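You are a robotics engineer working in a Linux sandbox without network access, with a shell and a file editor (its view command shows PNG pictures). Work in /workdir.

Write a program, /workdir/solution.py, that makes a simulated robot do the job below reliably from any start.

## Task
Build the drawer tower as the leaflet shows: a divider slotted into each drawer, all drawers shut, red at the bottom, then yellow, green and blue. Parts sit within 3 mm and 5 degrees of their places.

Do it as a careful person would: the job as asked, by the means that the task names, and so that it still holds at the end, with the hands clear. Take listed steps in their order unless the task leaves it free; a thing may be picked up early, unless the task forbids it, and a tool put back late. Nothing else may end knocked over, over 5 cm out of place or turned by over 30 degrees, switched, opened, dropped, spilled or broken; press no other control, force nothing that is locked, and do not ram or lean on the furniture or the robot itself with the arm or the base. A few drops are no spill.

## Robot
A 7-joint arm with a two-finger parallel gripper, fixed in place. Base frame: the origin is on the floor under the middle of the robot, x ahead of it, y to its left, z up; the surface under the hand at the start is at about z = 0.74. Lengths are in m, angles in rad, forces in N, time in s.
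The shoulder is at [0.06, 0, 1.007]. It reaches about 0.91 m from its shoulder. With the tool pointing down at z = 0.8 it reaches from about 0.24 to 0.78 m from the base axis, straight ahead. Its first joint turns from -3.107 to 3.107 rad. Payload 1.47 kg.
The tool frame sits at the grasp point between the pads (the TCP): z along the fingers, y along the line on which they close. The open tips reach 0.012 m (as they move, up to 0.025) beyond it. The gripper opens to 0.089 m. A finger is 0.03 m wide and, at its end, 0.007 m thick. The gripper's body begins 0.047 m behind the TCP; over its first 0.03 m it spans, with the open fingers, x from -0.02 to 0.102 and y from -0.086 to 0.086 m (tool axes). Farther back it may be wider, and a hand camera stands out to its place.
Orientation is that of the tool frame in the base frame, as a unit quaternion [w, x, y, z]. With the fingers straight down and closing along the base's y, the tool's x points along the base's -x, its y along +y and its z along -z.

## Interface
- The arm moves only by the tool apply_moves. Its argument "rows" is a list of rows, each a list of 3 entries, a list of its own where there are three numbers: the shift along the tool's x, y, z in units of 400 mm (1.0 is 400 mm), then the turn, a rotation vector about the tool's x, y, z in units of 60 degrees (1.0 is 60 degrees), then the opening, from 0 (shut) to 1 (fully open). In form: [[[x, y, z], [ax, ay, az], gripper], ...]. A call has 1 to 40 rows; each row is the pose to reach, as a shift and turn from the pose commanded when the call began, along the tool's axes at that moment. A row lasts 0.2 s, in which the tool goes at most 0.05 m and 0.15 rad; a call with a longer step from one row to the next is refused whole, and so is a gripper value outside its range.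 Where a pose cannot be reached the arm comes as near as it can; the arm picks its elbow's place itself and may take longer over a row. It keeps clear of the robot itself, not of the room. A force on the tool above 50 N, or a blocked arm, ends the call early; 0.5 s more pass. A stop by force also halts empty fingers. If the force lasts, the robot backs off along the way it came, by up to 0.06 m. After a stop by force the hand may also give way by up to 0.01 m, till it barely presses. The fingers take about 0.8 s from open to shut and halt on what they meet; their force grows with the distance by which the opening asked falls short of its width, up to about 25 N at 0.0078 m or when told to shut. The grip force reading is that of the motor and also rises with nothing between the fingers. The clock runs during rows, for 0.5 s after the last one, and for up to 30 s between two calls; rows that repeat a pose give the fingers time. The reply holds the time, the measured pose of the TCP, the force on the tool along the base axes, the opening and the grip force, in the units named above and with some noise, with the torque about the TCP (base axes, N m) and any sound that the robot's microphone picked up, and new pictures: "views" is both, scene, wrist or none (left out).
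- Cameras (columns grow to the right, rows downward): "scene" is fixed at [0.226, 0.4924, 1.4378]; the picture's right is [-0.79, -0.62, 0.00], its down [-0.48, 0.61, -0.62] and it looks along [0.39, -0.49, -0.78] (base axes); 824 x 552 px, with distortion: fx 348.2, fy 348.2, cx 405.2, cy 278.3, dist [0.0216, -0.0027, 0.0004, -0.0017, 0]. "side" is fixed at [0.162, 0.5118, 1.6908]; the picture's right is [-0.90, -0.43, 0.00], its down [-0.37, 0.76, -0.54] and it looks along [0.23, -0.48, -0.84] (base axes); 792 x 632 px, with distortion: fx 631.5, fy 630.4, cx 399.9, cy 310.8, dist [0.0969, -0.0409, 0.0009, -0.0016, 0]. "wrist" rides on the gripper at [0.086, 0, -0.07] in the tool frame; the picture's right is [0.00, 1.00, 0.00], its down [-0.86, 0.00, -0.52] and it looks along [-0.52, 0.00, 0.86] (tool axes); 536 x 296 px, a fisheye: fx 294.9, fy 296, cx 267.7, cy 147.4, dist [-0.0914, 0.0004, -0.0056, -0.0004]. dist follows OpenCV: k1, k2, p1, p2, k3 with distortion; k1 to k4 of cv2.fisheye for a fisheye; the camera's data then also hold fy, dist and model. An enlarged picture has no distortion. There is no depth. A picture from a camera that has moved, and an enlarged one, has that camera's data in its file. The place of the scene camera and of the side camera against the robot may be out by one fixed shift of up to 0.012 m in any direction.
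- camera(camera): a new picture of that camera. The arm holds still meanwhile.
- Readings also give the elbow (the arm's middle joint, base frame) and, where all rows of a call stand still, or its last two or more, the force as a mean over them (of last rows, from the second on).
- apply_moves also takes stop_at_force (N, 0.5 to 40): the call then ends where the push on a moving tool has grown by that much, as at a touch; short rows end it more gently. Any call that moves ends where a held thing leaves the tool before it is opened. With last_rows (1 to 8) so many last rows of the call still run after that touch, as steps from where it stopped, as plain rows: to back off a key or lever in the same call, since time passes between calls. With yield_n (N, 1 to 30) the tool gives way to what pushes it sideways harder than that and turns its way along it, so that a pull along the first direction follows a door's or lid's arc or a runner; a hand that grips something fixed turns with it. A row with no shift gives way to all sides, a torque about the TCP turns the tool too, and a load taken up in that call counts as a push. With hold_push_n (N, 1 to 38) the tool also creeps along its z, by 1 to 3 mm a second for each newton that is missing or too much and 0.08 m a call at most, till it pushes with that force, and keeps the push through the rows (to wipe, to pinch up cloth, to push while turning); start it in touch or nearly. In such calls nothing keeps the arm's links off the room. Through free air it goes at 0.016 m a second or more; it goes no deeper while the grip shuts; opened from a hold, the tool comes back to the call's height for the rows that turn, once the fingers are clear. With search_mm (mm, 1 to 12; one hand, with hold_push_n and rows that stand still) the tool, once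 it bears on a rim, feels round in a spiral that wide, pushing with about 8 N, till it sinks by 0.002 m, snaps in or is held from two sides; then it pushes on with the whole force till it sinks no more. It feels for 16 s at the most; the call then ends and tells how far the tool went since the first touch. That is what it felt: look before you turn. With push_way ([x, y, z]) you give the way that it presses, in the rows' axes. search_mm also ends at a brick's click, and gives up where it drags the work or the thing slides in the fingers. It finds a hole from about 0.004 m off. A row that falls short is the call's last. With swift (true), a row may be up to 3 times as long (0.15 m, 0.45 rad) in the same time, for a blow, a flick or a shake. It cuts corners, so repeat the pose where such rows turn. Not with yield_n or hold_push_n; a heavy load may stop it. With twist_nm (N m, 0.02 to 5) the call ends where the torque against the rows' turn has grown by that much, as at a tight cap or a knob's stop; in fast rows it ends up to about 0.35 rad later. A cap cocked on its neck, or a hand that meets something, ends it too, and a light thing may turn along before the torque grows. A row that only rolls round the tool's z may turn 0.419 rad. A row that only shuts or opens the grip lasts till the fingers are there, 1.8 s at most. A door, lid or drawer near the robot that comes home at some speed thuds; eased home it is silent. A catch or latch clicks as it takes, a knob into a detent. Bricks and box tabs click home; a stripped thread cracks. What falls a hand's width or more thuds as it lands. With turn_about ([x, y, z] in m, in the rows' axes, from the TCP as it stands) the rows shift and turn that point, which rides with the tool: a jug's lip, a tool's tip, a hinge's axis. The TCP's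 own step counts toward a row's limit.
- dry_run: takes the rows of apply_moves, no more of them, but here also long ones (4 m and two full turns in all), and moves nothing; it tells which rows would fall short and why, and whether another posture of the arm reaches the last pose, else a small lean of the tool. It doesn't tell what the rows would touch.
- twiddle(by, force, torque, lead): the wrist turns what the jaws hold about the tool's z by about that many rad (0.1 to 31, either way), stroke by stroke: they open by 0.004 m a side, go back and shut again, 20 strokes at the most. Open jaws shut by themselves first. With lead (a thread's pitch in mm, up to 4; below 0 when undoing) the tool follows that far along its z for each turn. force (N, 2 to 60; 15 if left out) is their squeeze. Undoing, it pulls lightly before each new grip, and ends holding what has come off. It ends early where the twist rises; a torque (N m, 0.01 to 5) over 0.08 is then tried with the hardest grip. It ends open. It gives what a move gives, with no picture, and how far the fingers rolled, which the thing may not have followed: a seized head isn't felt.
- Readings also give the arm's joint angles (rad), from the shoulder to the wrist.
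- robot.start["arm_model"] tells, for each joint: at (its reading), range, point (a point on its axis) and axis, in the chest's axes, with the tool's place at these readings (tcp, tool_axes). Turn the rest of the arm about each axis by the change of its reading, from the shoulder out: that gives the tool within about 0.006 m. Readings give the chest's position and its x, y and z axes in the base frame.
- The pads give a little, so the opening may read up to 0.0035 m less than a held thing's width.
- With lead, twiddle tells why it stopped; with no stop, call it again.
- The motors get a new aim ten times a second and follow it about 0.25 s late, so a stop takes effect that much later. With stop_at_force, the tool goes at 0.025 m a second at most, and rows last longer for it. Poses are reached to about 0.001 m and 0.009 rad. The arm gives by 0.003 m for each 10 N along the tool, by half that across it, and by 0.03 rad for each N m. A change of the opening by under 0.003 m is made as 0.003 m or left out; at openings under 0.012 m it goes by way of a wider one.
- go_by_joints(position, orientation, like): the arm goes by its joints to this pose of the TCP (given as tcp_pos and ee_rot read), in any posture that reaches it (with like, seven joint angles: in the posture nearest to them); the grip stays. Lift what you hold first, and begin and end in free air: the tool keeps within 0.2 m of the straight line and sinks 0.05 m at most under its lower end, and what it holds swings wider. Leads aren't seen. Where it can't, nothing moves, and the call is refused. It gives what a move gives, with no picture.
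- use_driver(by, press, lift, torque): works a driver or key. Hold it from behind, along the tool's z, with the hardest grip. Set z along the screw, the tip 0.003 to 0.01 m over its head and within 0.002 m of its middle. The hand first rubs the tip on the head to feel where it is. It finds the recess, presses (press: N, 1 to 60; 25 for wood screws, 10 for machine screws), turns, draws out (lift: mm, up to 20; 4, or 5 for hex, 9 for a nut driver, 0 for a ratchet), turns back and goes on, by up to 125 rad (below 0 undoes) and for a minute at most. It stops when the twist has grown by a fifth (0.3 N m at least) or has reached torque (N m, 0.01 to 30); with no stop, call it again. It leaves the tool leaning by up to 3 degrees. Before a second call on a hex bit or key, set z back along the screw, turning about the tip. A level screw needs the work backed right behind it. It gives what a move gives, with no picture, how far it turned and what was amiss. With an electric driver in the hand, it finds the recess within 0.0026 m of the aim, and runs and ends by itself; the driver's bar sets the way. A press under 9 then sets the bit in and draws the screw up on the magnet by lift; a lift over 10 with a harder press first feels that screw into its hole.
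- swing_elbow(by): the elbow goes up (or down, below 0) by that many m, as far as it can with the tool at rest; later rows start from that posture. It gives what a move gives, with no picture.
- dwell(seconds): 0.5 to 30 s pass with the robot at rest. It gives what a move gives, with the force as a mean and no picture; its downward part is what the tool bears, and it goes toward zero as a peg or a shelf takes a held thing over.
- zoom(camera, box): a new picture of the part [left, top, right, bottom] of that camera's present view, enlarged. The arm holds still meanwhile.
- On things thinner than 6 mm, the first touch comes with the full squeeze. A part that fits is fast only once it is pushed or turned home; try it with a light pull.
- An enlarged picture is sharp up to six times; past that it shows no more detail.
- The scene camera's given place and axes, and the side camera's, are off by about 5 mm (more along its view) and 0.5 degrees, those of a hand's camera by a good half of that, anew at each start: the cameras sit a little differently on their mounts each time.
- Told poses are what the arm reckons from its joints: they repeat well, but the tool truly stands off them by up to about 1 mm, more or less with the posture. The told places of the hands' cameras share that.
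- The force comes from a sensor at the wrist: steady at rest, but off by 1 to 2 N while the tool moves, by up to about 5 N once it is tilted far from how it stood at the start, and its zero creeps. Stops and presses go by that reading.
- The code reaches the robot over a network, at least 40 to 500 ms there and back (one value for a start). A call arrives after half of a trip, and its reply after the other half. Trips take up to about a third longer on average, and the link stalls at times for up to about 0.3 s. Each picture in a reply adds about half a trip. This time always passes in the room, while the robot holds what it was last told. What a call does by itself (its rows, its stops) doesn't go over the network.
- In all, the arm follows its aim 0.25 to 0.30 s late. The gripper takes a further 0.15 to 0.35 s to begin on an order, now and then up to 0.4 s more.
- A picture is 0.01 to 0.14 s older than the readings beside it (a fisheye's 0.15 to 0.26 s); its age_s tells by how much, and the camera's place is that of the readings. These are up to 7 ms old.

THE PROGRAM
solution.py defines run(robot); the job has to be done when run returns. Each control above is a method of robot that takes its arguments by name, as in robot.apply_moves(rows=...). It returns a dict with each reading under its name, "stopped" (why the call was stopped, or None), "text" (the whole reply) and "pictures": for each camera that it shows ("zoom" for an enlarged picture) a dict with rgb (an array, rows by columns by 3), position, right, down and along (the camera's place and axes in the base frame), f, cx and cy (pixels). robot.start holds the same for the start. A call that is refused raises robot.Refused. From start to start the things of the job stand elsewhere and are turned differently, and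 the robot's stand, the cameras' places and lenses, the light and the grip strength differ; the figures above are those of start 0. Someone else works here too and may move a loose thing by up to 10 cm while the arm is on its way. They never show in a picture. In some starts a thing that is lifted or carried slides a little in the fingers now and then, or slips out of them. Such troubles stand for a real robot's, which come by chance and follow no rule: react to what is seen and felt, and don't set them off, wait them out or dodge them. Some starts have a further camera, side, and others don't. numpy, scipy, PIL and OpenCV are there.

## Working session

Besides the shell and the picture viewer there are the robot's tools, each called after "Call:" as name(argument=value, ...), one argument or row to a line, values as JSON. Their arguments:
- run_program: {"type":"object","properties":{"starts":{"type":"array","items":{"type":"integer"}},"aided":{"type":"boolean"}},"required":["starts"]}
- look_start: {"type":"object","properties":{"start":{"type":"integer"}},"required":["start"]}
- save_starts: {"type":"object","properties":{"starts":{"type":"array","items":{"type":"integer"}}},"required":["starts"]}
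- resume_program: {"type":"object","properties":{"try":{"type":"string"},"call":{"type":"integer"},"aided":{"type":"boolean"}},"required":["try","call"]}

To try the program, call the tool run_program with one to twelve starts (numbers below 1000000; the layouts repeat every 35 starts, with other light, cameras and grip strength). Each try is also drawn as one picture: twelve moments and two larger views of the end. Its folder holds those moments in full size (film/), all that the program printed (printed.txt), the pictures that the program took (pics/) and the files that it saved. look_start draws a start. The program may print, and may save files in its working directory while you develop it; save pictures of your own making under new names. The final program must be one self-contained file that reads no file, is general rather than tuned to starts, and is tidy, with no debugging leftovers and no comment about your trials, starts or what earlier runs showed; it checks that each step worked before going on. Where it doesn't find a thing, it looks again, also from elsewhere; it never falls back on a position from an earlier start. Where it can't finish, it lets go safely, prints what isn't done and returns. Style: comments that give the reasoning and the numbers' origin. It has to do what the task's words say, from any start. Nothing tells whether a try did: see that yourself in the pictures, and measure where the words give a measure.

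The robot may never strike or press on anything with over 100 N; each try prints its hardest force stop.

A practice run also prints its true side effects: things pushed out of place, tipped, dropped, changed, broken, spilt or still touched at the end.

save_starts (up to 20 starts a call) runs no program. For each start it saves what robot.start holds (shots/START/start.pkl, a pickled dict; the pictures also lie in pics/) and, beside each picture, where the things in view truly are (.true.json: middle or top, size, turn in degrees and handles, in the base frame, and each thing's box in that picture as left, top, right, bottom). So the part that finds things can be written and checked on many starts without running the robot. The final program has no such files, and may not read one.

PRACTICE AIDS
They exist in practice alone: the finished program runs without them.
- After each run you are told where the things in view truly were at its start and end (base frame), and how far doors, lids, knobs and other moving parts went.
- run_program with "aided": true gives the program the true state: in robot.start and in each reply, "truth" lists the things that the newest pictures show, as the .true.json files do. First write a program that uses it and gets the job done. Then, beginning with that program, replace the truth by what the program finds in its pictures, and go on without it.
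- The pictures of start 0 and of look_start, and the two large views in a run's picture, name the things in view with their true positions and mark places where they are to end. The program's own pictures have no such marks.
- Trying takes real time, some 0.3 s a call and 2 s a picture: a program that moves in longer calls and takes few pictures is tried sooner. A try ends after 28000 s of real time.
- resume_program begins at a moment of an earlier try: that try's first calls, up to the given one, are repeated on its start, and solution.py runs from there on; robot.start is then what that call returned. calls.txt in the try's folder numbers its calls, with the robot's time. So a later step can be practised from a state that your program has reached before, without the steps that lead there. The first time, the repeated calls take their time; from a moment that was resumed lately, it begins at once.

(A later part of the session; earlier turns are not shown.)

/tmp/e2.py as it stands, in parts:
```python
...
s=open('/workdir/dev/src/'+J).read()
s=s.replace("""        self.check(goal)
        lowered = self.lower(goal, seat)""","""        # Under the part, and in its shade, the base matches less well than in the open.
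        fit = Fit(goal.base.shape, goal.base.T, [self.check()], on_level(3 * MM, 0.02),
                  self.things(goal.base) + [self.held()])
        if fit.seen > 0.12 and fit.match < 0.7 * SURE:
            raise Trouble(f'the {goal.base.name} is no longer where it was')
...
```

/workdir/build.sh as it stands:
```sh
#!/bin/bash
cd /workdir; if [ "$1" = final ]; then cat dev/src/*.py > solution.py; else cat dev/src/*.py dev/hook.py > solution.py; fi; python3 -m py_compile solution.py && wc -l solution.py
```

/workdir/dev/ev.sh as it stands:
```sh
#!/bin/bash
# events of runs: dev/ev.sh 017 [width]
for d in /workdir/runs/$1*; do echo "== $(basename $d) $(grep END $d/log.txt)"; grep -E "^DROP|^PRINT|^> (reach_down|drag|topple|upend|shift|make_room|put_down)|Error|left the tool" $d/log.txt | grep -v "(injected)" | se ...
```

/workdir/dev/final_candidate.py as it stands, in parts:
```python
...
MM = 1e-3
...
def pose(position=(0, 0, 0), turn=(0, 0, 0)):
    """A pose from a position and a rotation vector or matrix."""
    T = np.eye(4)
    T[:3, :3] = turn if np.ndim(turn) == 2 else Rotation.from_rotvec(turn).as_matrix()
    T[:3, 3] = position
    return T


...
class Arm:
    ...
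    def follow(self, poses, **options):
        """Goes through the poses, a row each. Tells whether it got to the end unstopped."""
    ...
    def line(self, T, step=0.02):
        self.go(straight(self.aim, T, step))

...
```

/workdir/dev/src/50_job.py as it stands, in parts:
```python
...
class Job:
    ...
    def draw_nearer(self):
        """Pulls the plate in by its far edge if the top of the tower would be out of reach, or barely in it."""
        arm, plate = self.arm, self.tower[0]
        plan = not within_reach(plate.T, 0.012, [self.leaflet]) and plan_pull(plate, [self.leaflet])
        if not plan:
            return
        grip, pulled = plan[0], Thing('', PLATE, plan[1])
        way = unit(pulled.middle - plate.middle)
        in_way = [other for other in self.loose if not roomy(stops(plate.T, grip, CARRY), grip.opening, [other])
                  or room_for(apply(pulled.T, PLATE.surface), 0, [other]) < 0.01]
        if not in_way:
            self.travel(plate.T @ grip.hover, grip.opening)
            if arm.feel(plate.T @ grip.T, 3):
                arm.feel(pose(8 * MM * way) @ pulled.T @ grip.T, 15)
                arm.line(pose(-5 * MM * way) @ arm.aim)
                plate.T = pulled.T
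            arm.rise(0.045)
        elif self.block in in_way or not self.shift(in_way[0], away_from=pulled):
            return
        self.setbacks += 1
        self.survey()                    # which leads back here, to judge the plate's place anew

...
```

Call:
run_program(
  starts=[26,61,96,144,63],
)

```text
start 26: the program ran to its end; ended at 996 s after 489 calls; force stops 0; side effects: none; picture: runs/042_start26/film.png
truly, at the start (base frame, m): weighted foot plate middle [0.743, 0.05, 0.749], turned -91.0 degrees; tier frame middle [0.573, 0.204, 0.763], turned -141.0 degrees; red stacking drawer middle [0.735, -0.192, 0.757], turned -92.0 degrees; black divider middle [0.546, -0.302, 0.758], turned -110.0 degrees; tier frame middle [0.745, 0.213, 0.763], turned -33.0 degrees; yellow stacking drawer middle [0.583, -0.013, 0.757], turned -94.0 degrees; black divider middle [0.579, -0.314, 0.758], turned -110.0 degrees; tier frame middle [0.618, 0.458, 0.763], turned 92.0 degrees; green stacking drawer middle [0.738, -0.071, 0.757], turned -87.0 degrees; black divider middle [0.613, -0.327, 0.758], turned -110.0 degrees; tier frame middle [0.852, 0.378, 0.763], turned 78.0 degrees; blue stacking drawer middle [0.578, -0.168, 0.757], turned -85.0 degrees; black divider middle [0.647, -0.339, 0.758], turned -110.0 degrees; tower top cover middle [0.799, -0.396, 0.754], turned 150.0 degrees
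truly, at the end (base frame, m): weighted foot plate middle [0.728, 0.05, 0.749], turned -91.0 degrees; tier frame middle [0.728, 0.05, 0.775], turned -91.0 degrees; red stacking drawer middle [0.716, 0.05, 0.772], turned -91.0 degrees; black divider middle [0.729, 0.049, 0.772], turned -91.0 degrees; tier frame middle [0.728, 0.05, 0.815], turned -91.0 degrees; yellow stacking drawer middle [0.715, 0.05, 0.812], turned -91.0 degrees; black divider middle [0.729, 0.049, 0.812], turned -91.0 degrees; tier frame middle [0.729, 0.049, 0.855], turned -91.0 degrees; green stacking drawer middle [0.716, 0.05, 0.852], turned -91.0 degrees; black divider middle [0.729, 0.05, 0.852], turned -91.0 degrees; tier frame middle [0.729, 0.049, 0.895], turned -91.0 degrees; blue stacking drawer middle [0.716, 0.05, 0.892], turned -91.0 degrees; black divider middle [0.729, 0.049, 0.892], turned 89.0 degrees; tower top cover middle [0.729, 0.049, 0.926], turned -91.0 degrees
truly, parts that move: door lever turns from 0 (shut) to 40 (open) degrees: -0 at the start, -0 to -0 on the way, -0 at the end

start 61: the program ran to its end; ended at 1142 s after 510 calls; force stops 0; side effects: none; picture: runs/042_start61/film.png
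truly, at the start (base frame, m): weighted foot plate middle [0.743, 0.05, 0.749], turned -91.0 degrees; tier frame middle [0.573, 0.204, 0.763], turned -141.0 degrees; red stacking drawer middle [0.735, -0.192, 0.757], turned -92.0 degrees; black divider middle [0.546, -0.302, 0.758], turned -110.0 degrees; tier frame middle [0.745, 0.213, 0.763], turned -33.0 degrees; yellow stacking drawer middle [0.583, -0.013, 0.757], turned -94.0 degrees; black divider middle [0.579, -0.314, 0.758], turned -110.0 degrees; tier frame middle [0.618, 0.458, 0.763], turned 92.0 degrees; green stacking drawer middle [0.738, -0.071, 0.757], turned -87.0 degrees; black divider middle [0.613, -0.327, 0.758], turned -110.0 degrees; tier frame middle [0.852, 0.378, 0.763], turned 78.0 degrees; blue stacking drawer middle [0.578, -0.168, 0.757], turned -85.0 degrees; black divider middle [0.647, -0.339, 0.758], turned -110.0 degrees; tower top cover middle [0.799, -0.396, 0.754], turned 150.0 degrees
truly, at the end (base frame, m): weighted foot plate middle [0.728, 0.05, 0.749], turned -91.0 degrees; tier frame middle [0.728, 0.05, 0.775], turned -91.0 degrees; red stacking drawer middle [0.715, 0.05, 0.772], turned -91.0 degrees; black divider middle [0.728, 0.05, 0.772], turned -91.0 degrees; tier frame middle [0.728, 0.05, 0.815], turned -91.0 degrees; yellow stacking drawer middle [0.715, 0.051, 0.812], turned -92.0 degrees; black divider middle [0.728, 0.05, 0.812], turned -92.0 degrees; tier frame middle [0.728, 0.05, 0.855], turned -91.0 degrees; green stacking drawer middle [0.715, 0.051, 0.852], turned -91.0 degrees; black divider middle [0.729, 0.05, 0.852], turned -91.0 degrees; tier frame middle [0.728, 0.05, 0.895], turned -92.0 degrees; blue stacking drawer middle [0.715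, 0.05, 0.892], turned -92.0 degrees; black divider middle [0.728, 0.049, 0.892], turned 88.0 degrees; tower top cover middle [0.728, 0.05, 0.926], turned -92.0 degrees
truly, parts that move: door lever turns from 0 (shut) to 40 (open) degrees: -0 at the start, -0 to -0 on the way, -0 at the end

start 96: the program ran to its end; ended at 911 s after 462 calls; force stops 0; side effects: none; picture: runs/042_start96/film.png
truly, at the start (base frame, m): weighted foot plate middle [0.743, 0.05, 0.749], turned -91.0 degrees; tier frame middle [0.573, 0.204, 0.763], turned -141.0 degrees; red stacking drawer middle [0.735, -0.192, 0.757], turned -92.0 degrees; black divider middle [0.546, -0.302, 0.758], turned -110.0 degrees; tier frame middle [0.745, 0.213, 0.763], turned -33.0 degrees; yellow stacking drawer middle [0.583, -0.013, 0.757], turned -94.0 degrees; black divider middle [0.579, -0.314, 0.758], turned -110.0 degrees; tier frame middle [0.618, 0.458, 0.763], turned 92.0 degrees; green stacking drawer middle [0.738, -0.071, 0.757], turned -87.0 degrees; black divider middle [0.613, -0.327, 0.758], turned -110.0 degrees; tier frame middle [0.852, 0.378, 0.763], turned 78.0 degrees; blue stacking drawer middle [0.578, -0.168, 0.757], turned -85.0 degrees; black divider middle [0.647, -0.339, 0.758], turned -110.0 degrees; tower top cover middle [0.799, -0.396, 0.754], turned 150.0 degrees; divider block middle [0.596, -0.321, 0.746], turned -110.0 degrees
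truly, at the end (base frame, m): weighted foot plate middle [0.688, 0.063, 0.749], turned -80.0 degrees; tier frame middle [0.688, 0.063, 0.775], turned -80.0 degrees; red stacking drawer middle [0.675, 0.061, 0.772], turned -81.0 degrees; black divider middle [0.688, 0.063, 0.772], turned -81.0 degrees; tier frame middle [0.689, 0.063, 0.815], turned -81.0 degrees; yellow stacking drawer middle [0.676, 0.06, 0.812], turned -81.0 degrees; black divider middle [0.688, 0.062, 0.812], turned -81.0 degrees; tier frame middle [0.688, 0.063, 0.855], turned -81.0 degrees; green stacking drawer middle [0.676, 0.06, 0.852], turned -81.0 degrees; black divider middle [0.689, 0.063, 0.852], turned -81.0 degrees; tier frame middle [0.689, 0.063, 0.895], turned -81.0 degrees; blue stacking drawer middle [0.675, 0.061, 0.892], turned -81.0 degrees; black divider middle [0.688, 0.064, 0.892], turned -81.0 degrees; tower top cover middle [0.688, 0.062, 0.926], turned -81.0 degrees
truly, parts that move: door lever turns from 0 (shut) to 40 (open) degrees: -0 at the start, -0 to -0 on the way, -0 at the end

start 144: the program ran to its end; ended at 1317 s after 641 calls; force stops 0; side effects: none; picture: runs/042_start144/film.png
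truly, at the start (base frame, m): weighted foot plate middle [0.737, 0.08, 0.749], turned -85.0 degrees; tier frame middle [0.547, 0.1, 0.763], turned -20.0 degrees; red stacking drawer middle [0.852, -0.196, 0.757], turned -84.0 degrees; black divider middle [0.504, -0.345, 0.758], turned -80.0 degrees; tier frame middle [0.703, 0.222, 0.763], turned -101.0 degrees; yellow stacking drawer middle [0.607, -0.054, 0.757], turned 87.0 degrees; black divider middle [0.539, -0.338, 0.758], turned -80.0 degrees; tier frame middle [0.563, 0.371, 0.763], turned 135.0 degrees; green stacking drawer middle [0.771, -0.061, 0.757], turned 102.0 degrees; black divider middle [0.575, -0.332, 0.758], turned -80.0 degrees; tier frame middle [0.713, 0.471, 0.763], turned -179.0 degrees; blue stacking drawer middle [0.637, -0.201, 0.757], turned -109.0 degrees; black divider middle [0.61, -0.326, 0.758], turned -80.0 degrees; tower top cover middle [0.832, -0.406, 0.754], turned -90.0 degrees; divider block middle [0.557, -0.335, 0.746], turned -80.0 degrees
truly, at the end (base frame, m): weighted foot plate middle [0.714, 0.078, 0.749], turned -85.0 degrees; tier frame middle [0.715, 0.078, 0.775], turned -85.0 degrees; red stacking drawer middle [0.701, 0.078, 0.772], turned -85.0 degrees; black divider middle [0.715, 0.078, 0.892], turned -85.0 degrees; tier frame middle [0.715, 0.078, 0.815], turned -85.0 degrees; yellow stacking drawer middle [0.702, 0.078, 0.812], turned -85.0 degrees; black divider middle [0.715, 0.078, 0.852], turned -85.0 degrees; tier frame middle [0.715, 0.078, 0.855], turned -85.0 degrees; green stacking drawer middle [0.702, 0.077, 0.852], turned -85.0 degrees; black divider middle [0.715, 0.08, 0.812], turned -85.0 degrees; tier frame middle [0.715, 0.079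, 0.895], turned -85.0 degrees; blue stacking drawer middle [0.702, 0.078, 0.892], turned -85.0 degrees; black divider middle [0.714, 0.079, 0.772], turned -85.0 degrees; tower top cover middle [0.714, 0.079, 0.926], turned -85.0 degrees

start 63: the program ran to its end; ended at 737 s after 410 calls; force stops 0; side effects: none; picture: runs/042_start63/film.png
truly, at the start (base frame, m): weighted foot plate middle [0.718, -0.017, 0.749], turned 74.0 degrees; tier frame middle [0.479, 0.064, 0.763], turned -47.0 degrees; red stacking drawer middle [0.721, -0.309, 0.757], turned -82.0 degrees; black divider middle [0.483, -0.416, 0.758], turned -89.0 degrees; tier frame middle [0.71, 0.129, 0.763], turned -104.0 degrees; yellow stacking drawer middle [0.518, -0.172, 0.757], turned -97.0 degrees; black divider middle [0.519, -0.415, 0.758], turned -89.0 degrees; tier frame middle [0.515, 0.336, 0.763], turned -83.0 degrees; green stacking drawer middle [0.733, -0.163, 0.757], turned -93.0 degrees; black divider middle [0.555, -0.415, 0.758], turned -89.0 degrees; tier frame middle [0.705, 0.314, 0.763], turned -54.0 degrees; blue stacking drawer middle [0.556, -0.305, 0.757], turned -91.0 degrees; black divider middle [0.591, -0.414, 0.758], turned -89.0 degrees; tower top cover middle [0.779, -0.481, 0.754], turned -103.0 degrees
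truly, at the end (base frame, m): weighted foot plate middle [0.718, -0.017, 0.749], turned 74.0 degrees; tier frame middle [0.719, -0.017, 0.815], turned -106.0 degrees; red stacking drawer middle [0.706, -0.014, 0.772], turned -106.0 degrees; black divider middle [0.719, -0.018, 0.892], turned -106.0 degrees; tier frame middle [0.718, -0.017, 0.775], turned -106.0 degrees; yellow stacking drawer middle [0.706, -0.014, 0.812], turned -106.0 degrees; black divider middle [0.719, -0.018, 0.812], turned -106.0 degrees; tier frame middle [0.719, -0.017, 0.855], turned -106.0 degrees; green stacking drawer middle [0.706, -0.013, 0.852], turned -106.0 degrees; black divider middle [0.718, -0.017, 0.772], turned -106.0 degrees; tier frame middle [0.719, -0.017, 0.895], turned -106.0 degrees; blue stacking drawer middle [0.706, -0.014, 0.892], turned -106.0 degrees; black divider middle [0.719, -0.017, 0.852], turned 74.0 degrees; tower top cover middle [0.719, -0.017, 0.926], turned -106.0 degrees
```

```bash
cd /workdir; dev/ev.sh 042 50 | cut -c1-520
```

```text
== 042_start144 END 14 clock 1316.5 cpu 212
Setback: the arm falls short of its aim.;[shift];
NATURAL t=400;Setback: a move ended early: stopped in row 7: the;f 0.38 tilt 0.00 [592. -53. 758.];f 0.20 tilt 0.00 [592. -53. 758.];f 0.41 tilt 0.00 [592. -53. 758.];f 0.20 tilt 0.00 [593. -53. 758.];f 0.38 tilt 0.00 [592. -53. 758.];f 0.21 tilt 0.00 [592. -53. 758.];f 0.40 tilt 0.00 [592. -54. 757.];f 0.14 tilt 3.13 [593. -54. 757.];[shift];[shift];
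NATURAL t=1027;Setback: a move ended early: stopped in row 8: the;f 0.50 tilt 0.01 [683. 246. 764.];[shift];The tower is built.;
== 042_start26 END 14 clock 996.0 cpu 128
[shift];[shift];[shift];[shift];The tower is built.;
== 042_start61 END 14 clock 1141.8 cpu 144
[shift];Setback: the yellow drawer is not where it was.;[shift];[shift];[shift];[shift];The tower is built.;
== 042_start63 END 14 clock 737.4 cpu 106
Setback: the frame is not where it was.;[shift];The tower is built.;
== 042_start96 END 14 clock 911.3 cpu 122
[shift];[shift];[shift];The tower is built.;
```

```bash
cd /workdir; L=runs/042_start144/log.txt; n=$(grep -n "^PRINT Setback" $L | head -1 | cut -d: -f1); sed -n "$((n-12)),$((n+4))p" $L | grep -v "^  M" | cut -c1-190; grep -c "falls short" runs/03[3-8]*/log.txt | grep -v ":0"
```

```text
  t=105 grip/travel n=2 z=0.8834 err [ 0.1  0.2 -0.   3.  -3.3  0.1] F [-0.2, -0.1, 0.1] w 0.04 j3 0.54 j6 0.90 j7 -2.10  
  t=111 go/travel n=26 z=0.8376 err [-0.1  0.1 -0.2  1.8 -0.1  1.7] F [-0.1, -0.9, -0.5] w 0.04 j3 -0.08 j6 0.52 j7 -0.02  
  t=115 feel/draw_nearer n=17 z=0.7700 err [-0.2  0.3 -0.8  1.8 -0.1  1.7] F [0.0, -1.0, -0.1] w 0.04 j3 -0.07 j6 0.41 j7 -0.03  
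  t=118 feel/draw_nearer n=10 z=0.7778 err [  3.5   0.    7.    2.9 -14.6  -0.2] F [4.8, -1.0, 4.7] w 0.04 j3 -0.07 j6 0.29 j7 -0.04  
  t=119 go/line n=2 z=0.7735 err [ 1.3  0.2  2.7  4.  -4.3  2.2] F [2.3, -0.6, 2.7] w 0.04 j3 -0.07 j6 0.31 j7 -0.04  
  t=120 swing j3 -0.07 -> -0.07 [-0.1  0.  -0.1] 
  t=121 go/line n=3 z=0.7734 err [ 1.2  0.2  2.6  4.  -4.3  2.2] F [2.2, -0.7, 2.8] w 0.04 j3 -0.07 j6 0.31 j7 -0.04  
  t=122 go/line n=2 z=0.7733 err [ 0.1  0.  -0.1  0.  -0.   0. ] F [1.4, -0.9, 0.5] w 0.04 j3 -0.07 j6 0.31 j7 -0.04  
  t=123 go/line n=2 z=0.7732 err [ 1.3  0.2  2.4  1.8 -0.1  1.7] F [2.1, -0.6, 2.5] w 0.04 j3 -0.07 j6 0.32 j7 -0.03  
  t=124 swing j3 -0.07 -> -0.07 [0. 0. 0.] 
  t=125 go/line n=3 z=0.7732 err [ 1.3  0.2  2.4  1.8 -0.1  1.7] F [2.0, -0.6, 2.5] w 0.04 j3 -0.07 j6 0.32 j7 -0.03  
  t=126 go/line n=2 z=0.7733 err [ 0.   0.   0.1 -0.2  3.9  0. ] F [0.7, -0.9, 0.8] w 0.04 j3 -0.07 j6 0.33 j7 -0.03  
PRINT Setback: the arm falls short of its aim.
> regroup cpu 46
  t=127 grip/free_hand n=2 z=0.7733 err [ 0.   0.   0.  -1.5 -0.1 -2.4] F [0.4, -1.0, 0.2] w 0.04 j3 -0.07 j6 0.33 j7 -0.03  
  t=129 go/line n=7 z=0.8333 err [-0.5 -0.2  0.  -1.9 -0.1 -0.4] F [-0.3, -1.2, -0.4] w 0.04 j3 -0.08 j6 0.43 j7 -0.03  
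> survey cpu 46
runs/036_start74/log.txt:1
```

```bash
cd /workdir; python3 - <<'E'
p='dev/src/50_job.py'; s=open(p).read()
old="                arm.line(pose(-5 * MM * way) @ arm.aim)\n"
new="                arm.follow([pose(-5 * MM * way) @ arm.aim] * 2)\n"
assert old in s; open(p,'w').write(s.replace(old,new))
E
./build.sh final; awk 'length>120' solution.py; md5sum solution.py; cp solution.py dev/final_candidate.py; diff <(cat dev/old/src_039/*.py) solution.py | grep '^>' | cut -c1-130 | head -70
```

```text
2408 solution.py
8673cde69021f2bd88000154ec42cb1c  solution.py
>         self.T, self.width, self.opening, self.own_cost, self.final = T, width, opening, cost, final
>         self.misses = 0                  # picks that failed with it, since a part of its kind was built in
> 
>     @property
>     def cost(self):
>         return self.own_cost + 0.2 * self.misses
> def grip_choices(shape):
>     """Those grips that are not final serve only to move a part about on the table.
>         # The tips stay 7 mm over the runners, on which they would otherwise close. The less deep
>         # they go, the nearer to a post can a leaning finger come.
>         wall, brim, sides = (40, 22, 14, 2.8, 18), (40, 14, 26, 2.8, 18), (-45.6, 45.6)
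>                 + pinches(sides, (-21, -13, 13, 21), along, brim, 0.4, False))
>         wall, brim, sides = (33, 20, 10, 2.9, 18), (33, 14, 19, 2.9, 18), (-33.85, 33.85)
>                 + pinches(sides, (-31, 28), along, wall, 0, False) + pinches([0], [53.1], 0, wall, 0.2, False)
>                 + pinches(sides, (-31, 28), along, brim, 0.6, False))
> def closes_freely(shape, grip):
>     """Whether the closing fingers keep an error of sight (1.5 mm) off the posts and ribs beside their wall."""
>     tip, inner, outer = tip_reach(grip.width) / MM, grip.width / MM / 2, grip.opening / MM / 2 + 7.5
>     swept = apply(grip.T, Solid(mirror_y([-FINGER, FINGER, inner, outer, -47, tip])).skin(2 * MM))
>     boxes = [Solid([box]) for box in shape.boxes]
>     return all(box.distance(swept).min() > 1.5 * MM for box in boxes if box.hi[0, 2] > swept[:, 2].min()
>                and np.abs(apply(inv(grip.T), box.hull)[:, 1]).max() > grip.width / 2 + 0.5 * MM)
> 
> 
> @lru_cache(None)
> def grips(shape):
>     return [grip for grip in grip_choices(shape) if closes_freely(shape, grip)]
> 
> 
>                 arm.follow([pose(-5 * MM * way) @ arm.aim] * 2)
>         grip.misses += 1                 # until the part hangs well, so that a new try goes another way
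>         grip.misses -= 1
>                     for grip in grips(goal.shape):
>                         grip.misses = 0
```

Call:
run_program(
  starts=[30,31,32,33,34],
)

```text
start 30: the program ran to its end; ended at 826 s after 390 calls; force stops 0; side effects: none; picture: runs/043_start30/film.png
truly, at the start (base frame, m): weighted foot plate middle [0.652, -0.02, 0.749], turned -86.0 degrees; tier frame middle [0.449, 0.037, 0.763], turned -40.0 degrees; red stacking drawer middle [0.75, -0.31, 0.757], turned -92.0 degrees; black divider middle [0.447, -0.42, 0.758], turned -104.0 degrees; tier frame middle [0.66, 0.138, 0.763], turned 37.0 degrees; yellow stacking drawer middle [0.462, -0.167, 0.757], turned -105.0 degrees; black divider middle [0.482, -0.428, 0.758], turned -104.0 degrees; tier frame middle [0.493, 0.386, 0.763], turned -119.0 degrees; green stacking drawer middle [0.668, -0.181, 0.757], turned -91.0 degrees; black divider middle [0.517, -0.437, 0.758], turned -104.0 degrees; tier frame middle [0.729, 0.345, 0.763], turned -62.0 degrees; blue stacking drawer middle [0.484, -0.306, 0.757], turned -96.0 degrees; black divider middle [0.552, -0.446, 0.758], turned -104.0 degrees; tower top cover middle [0.682, -0.456, 0.754], turned -122.0 degrees
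truly, at the end (base frame, m): weighted foot plate middle [0.652, -0.02, 0.749], turned -86.0 degrees; tier frame middle [0.652, -0.019, 0.775], turned -86.0 degrees; red stacking drawer middle [0.639, -0.021, 0.772], turned -86.0 degrees; black divider middle [0.652, -0.02, 0.772], turned -86.0 degrees; tier frame middle [0.652, -0.019, 0.815], turned -86.0 degrees; yellow stacking drawer middle [0.638, -0.021, 0.812], turned -86.0 degrees; black divider middle [0.651, -0.02, 0.812], turned -86.0 degrees; tier frame middle [0.652, -0.019, 0.855], turned -87.0 degrees; green stacking drawer middle [0.639, -0.02, 0.852], turned -87.0 degrees; black divider middle [0.652, -0.019, 0.852], turned -87.0 degrees; tier frame middle [0.652, -0.019, 0.895], turned -87.0 degrees; blue stacking drawer middle [0.639, -0.02, 0.892], turned -86.0 degrees; black divider middle [0.652, -0.018, 0.892], turned -86.0 degrees; tower top cover middle [0.652, -0.019, 0.926], turned -87.0 degrees
Setback: the blue drawer is not where it was.
The tower is built.

start 31: the program ran to its end; ended at 823 s after 423 calls; force stops 0; side effects: none; picture: runs/043_start31/film.png
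truly, at the start (base frame, m): weighted foot plate middle [0.576, -0.03, 0.749], turned 99.0 degrees; tier frame middle [0.369, 0.044, 0.763], turned -20.0 degrees; red stacking drawer middle [0.581, -0.286, 0.757], turned -89.0 degrees; black divider middle [0.381, -0.432, 0.758], turned -100.0 degrees; tier frame middle [0.58, 0.127, 0.763], turned 75.0 degrees; yellow stacking drawer middle [0.414, -0.124, 0.757], turned 104.0 degrees; black divider middle [0.416, -0.438, 0.758], turned -100.0 degrees; tier frame middle [0.416, 0.21, 0.763], turned 173.0 degrees; green stacking drawer middle [0.585, -0.151, 0.757], turned -88.0 degrees; black divider middle [0.452, -0.444, 0.758], turned -100.0 degrees; tier frame middle [0.516, 0.383, 0.763], turned 87.0 degrees; blue stacking drawer middle [0.415, -0.29, 0.757], turned -70.0 degrees; black divider middle [0.487, -0.451, 0.758], turned -100.0 degrees; tower top cover middle [0.727, -0.447, 0.754], turned 13.0 degrees; divider block middle [0.434, -0.441, 0.746], turned -100.0 degrees
truly, at the end (base frame, m): weighted foot plate middle [0.547, -0.002, 0.749], turned 100.0 degrees; tier frame middle [0.547, -0.002, 0.775], turned -80.0 degrees; red stacking drawer middle [0.534, -0.005, 0.772], turned -80.0 degrees; black divider middle [0.546, -0.003, 0.772], turned -80.0 degrees; tier frame middle [0.547, -0.002, 0.815], turned -80.0 degrees; yellow stacking drawer middle [0.534, -0.004, 0.812], turned -80.0 degrees; black divider middle [0.547, -0.002, 0.812], turned -80.0 degrees; tier frame middle [0.547, -0.002, 0.855], turned -80.0 degrees; green stacking drawer middle [0.534, -0.005, 0.852], turned -80.0 degrees; black divider middle [0.547, -0.002, 0.852], turned -80.0 degrees; tier frame middle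 [0.547, -0.003, 0.895], turned -80.0 degrees; blue stacking drawer middle [0.535, -0.005, 0.892], turned -80.0 degrees; black divider middle [0.548, -0.003, 0.892], turned -80.0 degrees; tower top cover middle [0.547, -0.002, 0.926], turned 100.0 degrees
Setback: the plate is not where it was.
The tower is built.

start 32: the program ran to its end; ended at 1192 s after 587 calls; force stops 0; side effects: none; picture: runs/043_start32/film.png
truly, at the start (base frame, m): weighted foot plate middle [0.646, 0.068, 0.749], turned 58.0 degrees; tier frame middle [0.564, 0.228, 0.763], turned -69.0 degrees; red stacking drawer middle [0.795, -0.222, 0.757], turned 175.0 degrees; black divider middle [0.532, -0.31, 0.758], turned -96.0 degrees; tier frame middle [0.758, 0.235, 0.763], turned -64.0 degrees; yellow stacking drawer middle [0.583, -0.073, 0.757], turned -87.0 degrees; black divider middle [0.567, -0.314, 0.758], turned -96.0 degrees; tier frame middle [0.574, 0.433, 0.763], turned 133.0 degrees; green stacking drawer middle [0.749, -0.088, 0.757], turned -90.0 degrees; black divider middle [0.603, -0.318, 0.758], turned -96.0 degrees; tier frame middle [0.753, 0.429, 0.763], turned 44.0 degrees; blue stacking drawer middle [0.56, -0.199, 0.757], turned -85.0 degrees; black divider middle [0.639, -0.322, 0.758], turned -96.0 degrees; tower top cover middle [0.781, -0.412, 0.754], turned 97.0 degrees
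truly, at the end (base frame, m): weighted foot plate middle [0.646, 0.068, 0.749], turned 58.0 degrees; tier frame middle [0.646, 0.068, 0.775], turned -122.0 degrees; red stacking drawer middle [0.634, 0.075, 0.772], turned -122.0 degrees; black divider middle [0.645, 0.068, 0.772], turned -122.0 degrees; tier frame middle [0.646, 0.068, 0.815], turned -122.0 degrees; yellow stacking drawer middle [0.635, 0.075, 0.812], turned -122.0 degrees; black divider middle [0.645, 0.067, 0.812], turned -122.0 degrees; tier frame middle [0.646, 0.068, 0.855], turned -122.0 degrees; green stacking drawer middle [0.635, 0.075, 0.852], turned -122.0 degrees; black divider middle [0.646, 0.068, 0.852], turned -122.0 degrees; tier frame middle [0.646, 0.068, 0.895], turned -122.0 degrees; blue stacking drawer middle [0.635, 0.075, 0.892], turned -122.0 degrees; black divider middle [0.646, 0.068, 0.892], turned -122.0 degrees; tower top cover middle [0.646, 0.068, 0.926], turned 58.0 degrees
truly, parts that move: door lever turns from 0 (shut) to 40 (open) degrees: -0 at the start, -0 to -0 on the way, -0 at the end
Setback: a move ended early: stopped in row 6: the held thing left the tool.
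Setback: a move ended early: stopped in row 8: the held thing left the tool.
The tower is built.

start 33: the program ran to its end; ended at 779 s after 374 calls; force stops 0; side effects: none; picture: runs/043_start33/film.png
truly, at the start (base frame, m): weighted foot plate middle [0.663, -0.024, 0.749], turned -11.0 degrees; tier frame middle [0.445, 0.186, 0.763], turned -170.0 degrees; red stacking drawer middle [0.68, -0.316, 0.757], turned -70.0 degrees; black divider middle [0.426, -0.442, 0.758], turned -87.0 degrees; tier frame middle [0.435, -0.026, 0.763], turned -157.0 degrees; yellow stacking drawer middle [0.459, -0.17, 0.757], turned -97.0 degrees; black divider middle [0.462, -0.44, 0.758], turned -87.0 degrees; tier frame middle [0.463, 0.393, 0.763], turned 89.0 degrees; green stacking drawer middle [0.642, -0.171, 0.757], turned -74.0 degrees; black divider middle [0.498, -0.438, 0.758], turned -87.0 degrees; tier frame middle [0.605, 0.151, 0.763], turned -146.0 degrees; blue stacking drawer middle [0.472, -0.319, 0.757], turned -87.0 degrees; black divider middle [0.534, -0.436, 0.758], turned -87.0 degrees; tower top cover middle [0.669, -0.5, 0.754], turned -80.0 degrees; divider block middle [0.48, -0.439, 0.746], turned -87.0 degrees
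truly, at the end (base frame, m): weighted foot plate middle [0.663, -0.024, 0.749], turned -11.0 degrees; tier frame middle [0.663, -0.024, 0.815], turned 170.0 degrees; red stacking drawer middle [0.665, -0.011, 0.772], turned 170.0 degrees; black divider middle [0.663, -0.024, 0.892], turned -10.0 degrees; tier frame middle [0.663, -0.025, 0.855], turned 170.0 degrees; yellow stacking drawer middle [0.664, -0.012, 0.812], turned 170.0 degrees; black divider middle [0.663, -0.025, 0.852], turned -10.0 degrees; tier frame middle [0.663, -0.025, 0.895], turned 170.0 degrees; green stacking drawer middle [0.665, -0.011, 0.852], turned 170.0 degrees; black divider middle [0.662, -0.025, 0.812], turned -10.0 degrees; tier frame middle [0.663, -0.024, 0.775], turned 170.0 degrees; blue stacking drawer middle [0.665, -0.012, 0.892], turned 170.0 degrees; black divider middle [0.663, -0.024, 0.772], turned -10.0 degrees; tower top cover middle [0.662, -0.025, 0.926], turned -10.0 degrees
The tower is built.

start 34: the program ran to its end; ended at 901 s after 416 calls; force stops 0; side effects: none; picture: runs/043_start34/film.png
truly, at the start (base frame, m): weighted foot plate middle [0.661, -0.041, 0.749], turned -99.0 degrees; tier frame middle [0.467, 0.146, 0.763], turned -92.0 degrees; red stacking drawer middle [0.64, -0.296, 0.757], turned -91.0 degrees; black divider middle [0.48, -0.495, 0.758], turned -58.0 degrees; tier frame middle [0.643, 0.104, 0.763], turned -117.0 degrees; yellow stacking drawer middle [0.474, -0.097, 0.757], turned 16.0 degrees; black divider middle [0.511, -0.476, 0.758], turned -58.0 degrees; tier frame middle [0.513, 0.344, 0.763], turned 15.0 degrees; green stacking drawer middle [0.691, -0.175, 0.757], turned -79.0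 degrees; black divider middle [0.541, -0.457, 0.758], turned -58.0 degrees; tier frame middle [0.663, 0.273, 0.763], turned 83.0 degrees; blue stacking drawer middle [0.481, -0.329, 0.757], turned -91.0 degrees; black divider middle [0.572, -0.438, 0.758], turned -58.0 degrees; tower top cover middle [0.727, -0.436, 0.754], turned 73.0 degrees
truly, at the end (base frame, m): weighted foot plate middle [0.661, -0.041, 0.749], turned -99.0 degrees; tier frame middle [0.661, -0.041, 0.815], turned -99.0 degrees; red stacking drawer middle [0.648, -0.039, 0.772], turned -99.0 degrees; black divider middle [0.662, -0.04, 0.892], turned -99.0 degrees; tier frame middle [0.661, -0.041, 0.775], turned -99.0 degrees; yellow stacking drawer middle [0.648, -0.039, 0.812], turned -99.0 degrees; black divider middle [0.662, -0.041, 0.852], turned -99.0 degrees; tier frame middle [0.662, -0.041, 0.895], turned -99.0 degrees; green stacking drawer middle [0.649, -0.039, 0.852], turned -99.0 degrees; black divider middle [0.662, -0.041, 0.812], turned -99.0 degrees; tier frame middle [0.661, -0.041, 0.855], turned -99.0 degrees; blue stacking drawer middle [0.648, -0.038, 0.892], turned -99.0 degrees; black divider middle [0.66, -0.041, 0.772], turned -99.0 degrees; tower top cover middle [0.661, -0.041, 0.926], turned 81.0 degrees
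truly, parts that move: door lever turns from 0 (shut) to 40 (open) degrees: -0 at the start, -0 to -0 on the way, -0 at the end
Setback: the fingers did not close on the cover.
The tower is built.
```

```bash
cd /workdir && md5sum solution.py dev/final_candidate.py && wc -l solution.py && ls
```

```text
8673cde69021f2bd88000154ec42cb1c  solution.py
8673cde69021f2bd88000154ec42cb1c  dev/final_candidate.py
2408 solution.py
__pycache__
build.sh
dev
m1.png
m2.png
m3.png
mont.py
pics
runs
scen.sh
shots
sm.sh
solution.py
start0
tab.py
tab2.py
```

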